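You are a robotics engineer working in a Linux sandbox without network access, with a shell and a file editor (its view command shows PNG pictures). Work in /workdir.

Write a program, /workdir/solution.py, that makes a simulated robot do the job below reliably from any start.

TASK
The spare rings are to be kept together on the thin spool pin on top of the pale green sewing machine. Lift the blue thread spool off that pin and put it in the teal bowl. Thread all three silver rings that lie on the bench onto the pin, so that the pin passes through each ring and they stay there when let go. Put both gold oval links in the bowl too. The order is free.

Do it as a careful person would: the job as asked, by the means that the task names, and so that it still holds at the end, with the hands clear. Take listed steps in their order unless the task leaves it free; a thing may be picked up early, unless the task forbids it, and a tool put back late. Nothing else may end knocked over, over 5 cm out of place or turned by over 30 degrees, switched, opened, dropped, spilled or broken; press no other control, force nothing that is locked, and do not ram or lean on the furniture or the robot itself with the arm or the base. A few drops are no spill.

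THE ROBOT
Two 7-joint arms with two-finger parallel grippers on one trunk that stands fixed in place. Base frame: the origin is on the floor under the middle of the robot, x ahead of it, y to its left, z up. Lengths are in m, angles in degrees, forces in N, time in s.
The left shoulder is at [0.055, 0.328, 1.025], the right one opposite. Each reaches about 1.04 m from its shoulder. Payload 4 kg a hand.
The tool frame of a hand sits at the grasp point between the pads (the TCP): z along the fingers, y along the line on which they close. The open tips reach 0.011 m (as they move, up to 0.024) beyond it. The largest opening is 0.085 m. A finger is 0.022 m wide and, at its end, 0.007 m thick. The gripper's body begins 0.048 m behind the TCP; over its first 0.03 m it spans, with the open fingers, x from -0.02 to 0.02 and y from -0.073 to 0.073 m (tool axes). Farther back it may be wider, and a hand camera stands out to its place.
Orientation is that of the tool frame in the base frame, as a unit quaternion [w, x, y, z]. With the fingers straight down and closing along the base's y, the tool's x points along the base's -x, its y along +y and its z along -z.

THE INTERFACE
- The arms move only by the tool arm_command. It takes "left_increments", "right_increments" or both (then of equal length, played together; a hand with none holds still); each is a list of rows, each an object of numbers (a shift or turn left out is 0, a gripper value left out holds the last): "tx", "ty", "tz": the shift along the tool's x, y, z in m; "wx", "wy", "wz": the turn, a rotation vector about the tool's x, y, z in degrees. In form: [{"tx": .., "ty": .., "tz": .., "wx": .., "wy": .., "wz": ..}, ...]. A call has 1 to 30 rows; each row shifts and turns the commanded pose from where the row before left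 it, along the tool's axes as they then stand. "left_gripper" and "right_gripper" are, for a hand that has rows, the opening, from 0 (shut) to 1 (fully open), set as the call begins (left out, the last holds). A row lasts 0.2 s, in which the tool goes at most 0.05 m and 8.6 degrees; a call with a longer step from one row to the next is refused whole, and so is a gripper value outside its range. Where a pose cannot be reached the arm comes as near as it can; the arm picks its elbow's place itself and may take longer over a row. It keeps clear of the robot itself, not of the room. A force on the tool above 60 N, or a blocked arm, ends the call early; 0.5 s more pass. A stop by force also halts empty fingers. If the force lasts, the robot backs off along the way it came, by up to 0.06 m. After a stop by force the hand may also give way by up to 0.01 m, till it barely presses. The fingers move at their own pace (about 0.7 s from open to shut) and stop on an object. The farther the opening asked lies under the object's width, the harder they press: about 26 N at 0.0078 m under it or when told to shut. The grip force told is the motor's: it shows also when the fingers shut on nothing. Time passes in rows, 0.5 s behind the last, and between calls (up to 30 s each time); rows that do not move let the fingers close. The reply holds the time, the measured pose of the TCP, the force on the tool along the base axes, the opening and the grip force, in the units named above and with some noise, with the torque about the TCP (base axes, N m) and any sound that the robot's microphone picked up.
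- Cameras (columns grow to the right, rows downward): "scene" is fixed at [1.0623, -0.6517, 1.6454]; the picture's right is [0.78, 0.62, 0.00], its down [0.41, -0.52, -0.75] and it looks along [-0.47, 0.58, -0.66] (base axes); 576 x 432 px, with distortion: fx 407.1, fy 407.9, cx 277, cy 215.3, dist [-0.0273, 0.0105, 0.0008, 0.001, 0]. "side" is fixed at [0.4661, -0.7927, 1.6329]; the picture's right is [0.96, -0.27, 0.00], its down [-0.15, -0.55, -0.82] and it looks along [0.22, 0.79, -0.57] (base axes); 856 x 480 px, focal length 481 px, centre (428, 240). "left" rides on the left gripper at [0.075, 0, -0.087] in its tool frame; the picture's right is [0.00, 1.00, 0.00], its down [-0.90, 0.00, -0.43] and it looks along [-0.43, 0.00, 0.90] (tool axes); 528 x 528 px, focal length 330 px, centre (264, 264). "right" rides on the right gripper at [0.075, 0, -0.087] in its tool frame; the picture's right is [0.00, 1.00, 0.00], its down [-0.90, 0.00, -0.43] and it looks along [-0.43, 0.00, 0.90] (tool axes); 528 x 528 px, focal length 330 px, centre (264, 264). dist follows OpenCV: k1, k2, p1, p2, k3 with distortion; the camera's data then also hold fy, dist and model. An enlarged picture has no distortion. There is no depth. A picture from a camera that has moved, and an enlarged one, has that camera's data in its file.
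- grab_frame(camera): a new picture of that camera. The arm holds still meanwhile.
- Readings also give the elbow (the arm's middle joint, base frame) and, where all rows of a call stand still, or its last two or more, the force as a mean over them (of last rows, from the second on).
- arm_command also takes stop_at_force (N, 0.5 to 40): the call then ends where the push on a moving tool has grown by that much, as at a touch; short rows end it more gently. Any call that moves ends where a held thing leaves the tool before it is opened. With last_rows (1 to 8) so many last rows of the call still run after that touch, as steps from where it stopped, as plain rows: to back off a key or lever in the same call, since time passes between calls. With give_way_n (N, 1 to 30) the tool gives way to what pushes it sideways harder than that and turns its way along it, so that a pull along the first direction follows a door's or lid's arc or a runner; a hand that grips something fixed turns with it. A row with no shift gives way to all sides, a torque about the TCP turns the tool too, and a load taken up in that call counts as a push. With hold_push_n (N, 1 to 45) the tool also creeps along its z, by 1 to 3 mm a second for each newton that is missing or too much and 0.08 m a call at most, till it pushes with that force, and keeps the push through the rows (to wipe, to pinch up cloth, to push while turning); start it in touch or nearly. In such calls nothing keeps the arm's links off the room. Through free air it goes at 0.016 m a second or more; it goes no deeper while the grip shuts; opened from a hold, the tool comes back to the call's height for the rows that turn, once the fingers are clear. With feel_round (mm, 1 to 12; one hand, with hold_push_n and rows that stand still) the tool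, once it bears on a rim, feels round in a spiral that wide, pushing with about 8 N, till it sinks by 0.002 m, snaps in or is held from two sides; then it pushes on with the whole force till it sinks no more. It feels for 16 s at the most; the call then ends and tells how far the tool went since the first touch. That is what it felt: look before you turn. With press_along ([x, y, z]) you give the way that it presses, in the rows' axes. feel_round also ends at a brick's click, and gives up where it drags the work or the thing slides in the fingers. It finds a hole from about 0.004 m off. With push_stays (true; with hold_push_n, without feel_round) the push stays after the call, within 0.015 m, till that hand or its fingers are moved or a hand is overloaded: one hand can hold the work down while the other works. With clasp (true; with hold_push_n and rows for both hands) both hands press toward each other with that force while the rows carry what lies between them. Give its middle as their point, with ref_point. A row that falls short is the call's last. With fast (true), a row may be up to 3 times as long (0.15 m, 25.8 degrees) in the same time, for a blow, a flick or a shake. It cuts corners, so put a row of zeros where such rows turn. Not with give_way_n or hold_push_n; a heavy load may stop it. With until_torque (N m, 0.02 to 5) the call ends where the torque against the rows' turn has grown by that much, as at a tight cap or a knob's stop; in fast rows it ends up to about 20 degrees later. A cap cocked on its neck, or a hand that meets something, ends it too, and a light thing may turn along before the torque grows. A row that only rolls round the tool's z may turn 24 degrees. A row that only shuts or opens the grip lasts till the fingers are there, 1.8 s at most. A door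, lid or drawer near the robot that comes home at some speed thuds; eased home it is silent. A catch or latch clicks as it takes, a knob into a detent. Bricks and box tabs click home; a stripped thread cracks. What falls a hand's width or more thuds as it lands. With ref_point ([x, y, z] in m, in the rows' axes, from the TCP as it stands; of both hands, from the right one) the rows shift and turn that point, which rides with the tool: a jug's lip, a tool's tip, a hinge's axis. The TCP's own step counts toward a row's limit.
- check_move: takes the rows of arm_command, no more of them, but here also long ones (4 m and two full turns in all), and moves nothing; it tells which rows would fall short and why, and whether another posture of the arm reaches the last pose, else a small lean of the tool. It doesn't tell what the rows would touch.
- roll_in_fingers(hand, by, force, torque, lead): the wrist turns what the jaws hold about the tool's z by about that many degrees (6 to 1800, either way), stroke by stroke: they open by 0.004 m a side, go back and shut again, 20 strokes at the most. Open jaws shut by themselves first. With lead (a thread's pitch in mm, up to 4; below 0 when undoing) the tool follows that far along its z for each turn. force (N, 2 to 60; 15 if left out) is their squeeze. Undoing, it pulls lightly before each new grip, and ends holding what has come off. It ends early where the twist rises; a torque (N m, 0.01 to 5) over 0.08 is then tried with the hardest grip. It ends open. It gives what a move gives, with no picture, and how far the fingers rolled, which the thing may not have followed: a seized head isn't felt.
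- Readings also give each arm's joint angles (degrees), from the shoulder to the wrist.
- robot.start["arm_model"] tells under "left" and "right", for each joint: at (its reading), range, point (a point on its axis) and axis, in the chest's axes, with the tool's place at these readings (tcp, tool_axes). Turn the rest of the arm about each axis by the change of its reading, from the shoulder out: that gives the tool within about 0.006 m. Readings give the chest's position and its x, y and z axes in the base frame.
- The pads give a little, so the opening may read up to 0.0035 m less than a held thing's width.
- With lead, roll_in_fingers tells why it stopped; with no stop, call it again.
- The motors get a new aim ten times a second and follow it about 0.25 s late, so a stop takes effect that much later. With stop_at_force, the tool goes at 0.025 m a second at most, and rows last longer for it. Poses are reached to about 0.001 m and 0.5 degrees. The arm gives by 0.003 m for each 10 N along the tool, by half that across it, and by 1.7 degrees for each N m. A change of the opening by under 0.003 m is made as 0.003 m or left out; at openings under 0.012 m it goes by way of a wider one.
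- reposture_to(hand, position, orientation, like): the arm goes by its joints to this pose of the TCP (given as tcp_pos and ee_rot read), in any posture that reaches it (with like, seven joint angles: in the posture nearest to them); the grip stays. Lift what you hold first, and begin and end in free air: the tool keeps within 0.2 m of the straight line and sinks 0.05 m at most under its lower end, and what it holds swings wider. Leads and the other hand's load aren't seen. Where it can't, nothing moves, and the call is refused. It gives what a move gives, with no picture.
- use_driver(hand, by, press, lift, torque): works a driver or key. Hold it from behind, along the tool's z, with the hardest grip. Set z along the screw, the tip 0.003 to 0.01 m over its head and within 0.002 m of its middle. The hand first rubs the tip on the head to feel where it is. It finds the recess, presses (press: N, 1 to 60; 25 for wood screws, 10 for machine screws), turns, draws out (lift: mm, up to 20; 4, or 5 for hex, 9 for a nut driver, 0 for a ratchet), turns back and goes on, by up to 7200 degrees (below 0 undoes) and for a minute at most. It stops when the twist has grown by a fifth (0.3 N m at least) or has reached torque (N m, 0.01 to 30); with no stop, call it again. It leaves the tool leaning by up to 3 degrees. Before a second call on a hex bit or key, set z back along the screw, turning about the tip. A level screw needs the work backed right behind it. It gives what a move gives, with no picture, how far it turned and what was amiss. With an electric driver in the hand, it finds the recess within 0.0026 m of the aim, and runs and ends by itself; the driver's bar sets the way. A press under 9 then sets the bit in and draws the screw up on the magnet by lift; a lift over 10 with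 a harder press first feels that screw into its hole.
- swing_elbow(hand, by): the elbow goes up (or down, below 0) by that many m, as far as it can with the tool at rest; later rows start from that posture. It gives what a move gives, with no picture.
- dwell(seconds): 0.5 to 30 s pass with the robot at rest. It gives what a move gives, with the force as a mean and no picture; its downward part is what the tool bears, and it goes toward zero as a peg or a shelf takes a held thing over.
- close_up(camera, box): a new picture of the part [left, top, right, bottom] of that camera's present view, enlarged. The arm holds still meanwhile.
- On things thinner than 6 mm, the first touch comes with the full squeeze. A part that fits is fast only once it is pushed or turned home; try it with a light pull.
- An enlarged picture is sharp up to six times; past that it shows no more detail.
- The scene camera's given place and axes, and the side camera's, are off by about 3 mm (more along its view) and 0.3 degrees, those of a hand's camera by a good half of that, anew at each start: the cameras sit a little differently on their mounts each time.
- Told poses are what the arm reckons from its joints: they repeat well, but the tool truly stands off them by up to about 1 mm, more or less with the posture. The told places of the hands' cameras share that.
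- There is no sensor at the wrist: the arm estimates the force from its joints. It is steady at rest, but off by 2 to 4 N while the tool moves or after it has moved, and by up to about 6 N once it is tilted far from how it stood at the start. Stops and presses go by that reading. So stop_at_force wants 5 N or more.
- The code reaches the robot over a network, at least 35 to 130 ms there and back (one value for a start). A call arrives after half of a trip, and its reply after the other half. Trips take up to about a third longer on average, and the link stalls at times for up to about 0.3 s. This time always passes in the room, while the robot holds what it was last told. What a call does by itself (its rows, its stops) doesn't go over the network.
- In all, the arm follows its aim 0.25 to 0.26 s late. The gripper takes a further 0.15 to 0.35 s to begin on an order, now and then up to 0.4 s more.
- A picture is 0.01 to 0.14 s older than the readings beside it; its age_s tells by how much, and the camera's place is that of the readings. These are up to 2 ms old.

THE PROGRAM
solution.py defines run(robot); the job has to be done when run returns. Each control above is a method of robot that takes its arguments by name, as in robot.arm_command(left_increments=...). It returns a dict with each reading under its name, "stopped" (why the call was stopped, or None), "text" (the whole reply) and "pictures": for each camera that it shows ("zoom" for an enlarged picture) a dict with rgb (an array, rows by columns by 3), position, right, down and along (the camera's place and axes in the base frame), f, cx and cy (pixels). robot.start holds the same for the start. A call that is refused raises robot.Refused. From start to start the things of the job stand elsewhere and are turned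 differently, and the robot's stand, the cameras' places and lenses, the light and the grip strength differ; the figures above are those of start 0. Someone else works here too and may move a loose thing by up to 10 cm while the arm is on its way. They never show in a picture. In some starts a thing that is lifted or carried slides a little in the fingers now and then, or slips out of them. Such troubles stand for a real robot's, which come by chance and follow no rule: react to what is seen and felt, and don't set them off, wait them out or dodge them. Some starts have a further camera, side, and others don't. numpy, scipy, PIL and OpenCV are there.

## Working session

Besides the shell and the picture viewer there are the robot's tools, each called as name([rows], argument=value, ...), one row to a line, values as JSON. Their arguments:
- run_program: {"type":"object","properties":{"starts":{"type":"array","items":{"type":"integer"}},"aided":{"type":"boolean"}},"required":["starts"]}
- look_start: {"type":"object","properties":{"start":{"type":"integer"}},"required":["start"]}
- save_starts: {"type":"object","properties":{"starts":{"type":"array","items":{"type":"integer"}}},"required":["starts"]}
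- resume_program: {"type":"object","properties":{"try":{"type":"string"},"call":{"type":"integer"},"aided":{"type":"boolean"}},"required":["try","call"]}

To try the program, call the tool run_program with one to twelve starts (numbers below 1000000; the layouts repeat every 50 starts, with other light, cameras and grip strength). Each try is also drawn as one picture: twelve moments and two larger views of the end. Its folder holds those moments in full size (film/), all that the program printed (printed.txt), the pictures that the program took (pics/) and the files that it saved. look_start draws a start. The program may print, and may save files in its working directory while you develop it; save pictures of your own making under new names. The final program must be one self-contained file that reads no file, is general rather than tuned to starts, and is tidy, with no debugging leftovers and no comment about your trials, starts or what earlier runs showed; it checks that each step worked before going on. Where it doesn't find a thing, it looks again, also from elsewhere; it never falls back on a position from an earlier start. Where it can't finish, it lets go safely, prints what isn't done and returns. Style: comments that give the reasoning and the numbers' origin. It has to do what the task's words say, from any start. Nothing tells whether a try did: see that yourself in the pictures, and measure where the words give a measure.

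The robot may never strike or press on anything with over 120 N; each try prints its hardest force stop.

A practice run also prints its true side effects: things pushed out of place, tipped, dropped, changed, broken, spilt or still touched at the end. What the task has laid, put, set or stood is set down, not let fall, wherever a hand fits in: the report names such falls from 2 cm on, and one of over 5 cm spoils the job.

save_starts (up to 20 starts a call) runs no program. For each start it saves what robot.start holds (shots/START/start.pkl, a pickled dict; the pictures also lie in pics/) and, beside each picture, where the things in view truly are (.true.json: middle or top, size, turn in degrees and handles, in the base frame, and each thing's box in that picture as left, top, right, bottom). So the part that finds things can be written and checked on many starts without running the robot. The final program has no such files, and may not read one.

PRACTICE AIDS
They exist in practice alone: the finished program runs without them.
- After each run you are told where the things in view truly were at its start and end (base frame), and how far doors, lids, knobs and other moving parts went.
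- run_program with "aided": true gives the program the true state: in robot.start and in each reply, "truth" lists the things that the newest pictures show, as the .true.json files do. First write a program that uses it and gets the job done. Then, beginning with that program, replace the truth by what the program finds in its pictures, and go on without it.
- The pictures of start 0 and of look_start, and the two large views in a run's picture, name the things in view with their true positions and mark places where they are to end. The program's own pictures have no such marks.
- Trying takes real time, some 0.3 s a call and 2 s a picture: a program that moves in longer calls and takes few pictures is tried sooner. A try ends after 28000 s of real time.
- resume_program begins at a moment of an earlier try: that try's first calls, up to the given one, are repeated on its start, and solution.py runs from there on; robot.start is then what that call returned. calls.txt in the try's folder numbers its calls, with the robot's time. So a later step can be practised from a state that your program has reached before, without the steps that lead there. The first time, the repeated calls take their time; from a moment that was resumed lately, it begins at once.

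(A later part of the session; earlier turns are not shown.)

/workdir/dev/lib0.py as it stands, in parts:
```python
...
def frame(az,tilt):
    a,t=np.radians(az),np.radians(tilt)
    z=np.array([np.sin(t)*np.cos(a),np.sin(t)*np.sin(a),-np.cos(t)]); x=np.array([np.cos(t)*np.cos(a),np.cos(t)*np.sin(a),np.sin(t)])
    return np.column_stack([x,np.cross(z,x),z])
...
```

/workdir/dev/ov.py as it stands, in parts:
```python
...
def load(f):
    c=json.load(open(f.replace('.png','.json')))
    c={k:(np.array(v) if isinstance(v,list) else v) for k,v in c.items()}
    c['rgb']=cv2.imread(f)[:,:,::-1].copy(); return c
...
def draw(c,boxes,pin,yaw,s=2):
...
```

View /tmp/m.png

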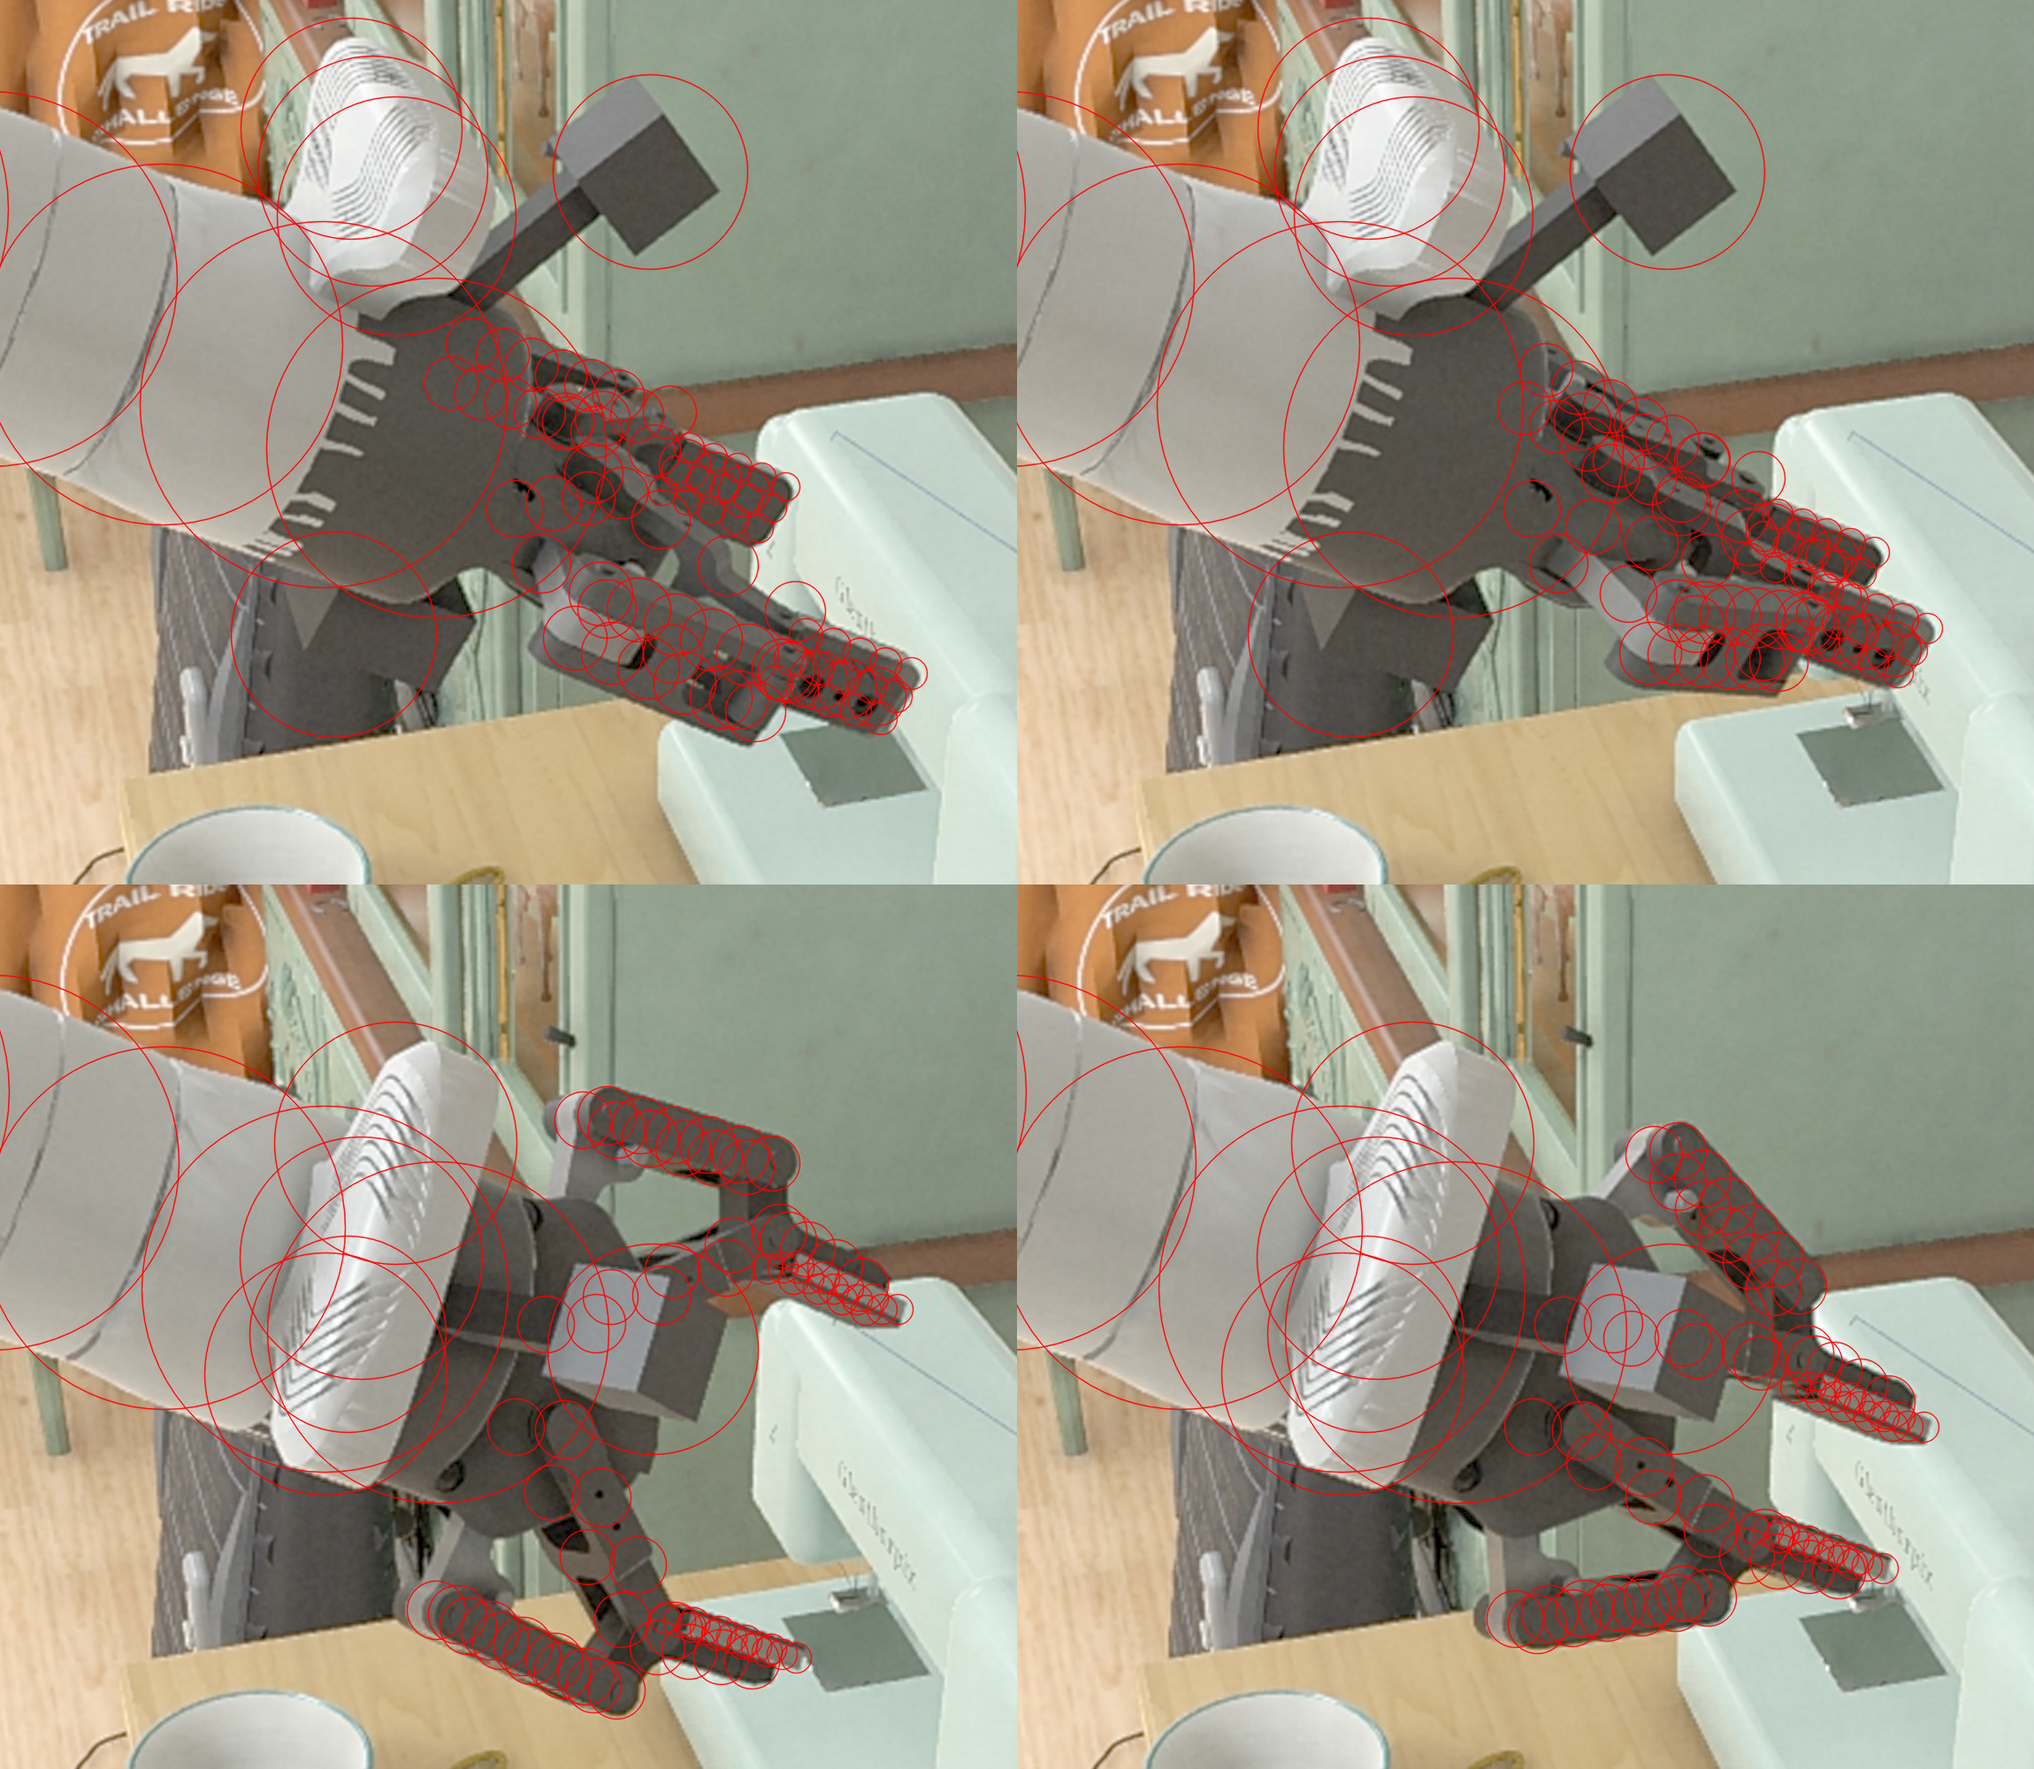

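```bash
cd /workdir; cat > /tmp/a.py <<'E'
import sys,pickle; sys.path.insert(0,'/workdir/dev')
from ov import *
import lib0
ims=[]
for n,p,R in [('032',(0.8785,-0.0518,1.0996),lib0.frame(18.7,55)),('035',(0.8782,-0.0519,1.1551),lib0.frame(18.7,55)),('043',(0.5537,0.1651,0.9442),lib0.frame(45,25)),('048',(0.5549,0.1656,0.8305),lib0.frame(45,25))]:
    c=load(f'/workdir/runs/007_start0/pics/{n}_zoom.png')
    c['position']=R.T@(c['position']-p)
    for k in('right','down','along'): c[k]=R.T@c[k]
    c['rgb']=(255*(c['rgb']/255)**.55).astype(np.uint8)
    ims.append(draw(c,[(-.066,-.036,-.0125,.0125,-.12,-.082)],(0,0),0,s=1.25))
cv2.imwrite('/tmp/m.png',np.vstack([np.hstack(ims[i:i+2]) for i in (0,2)])[:,:,::-1])
E
python3 /tmp/a.py
```

```text
(no output)
```

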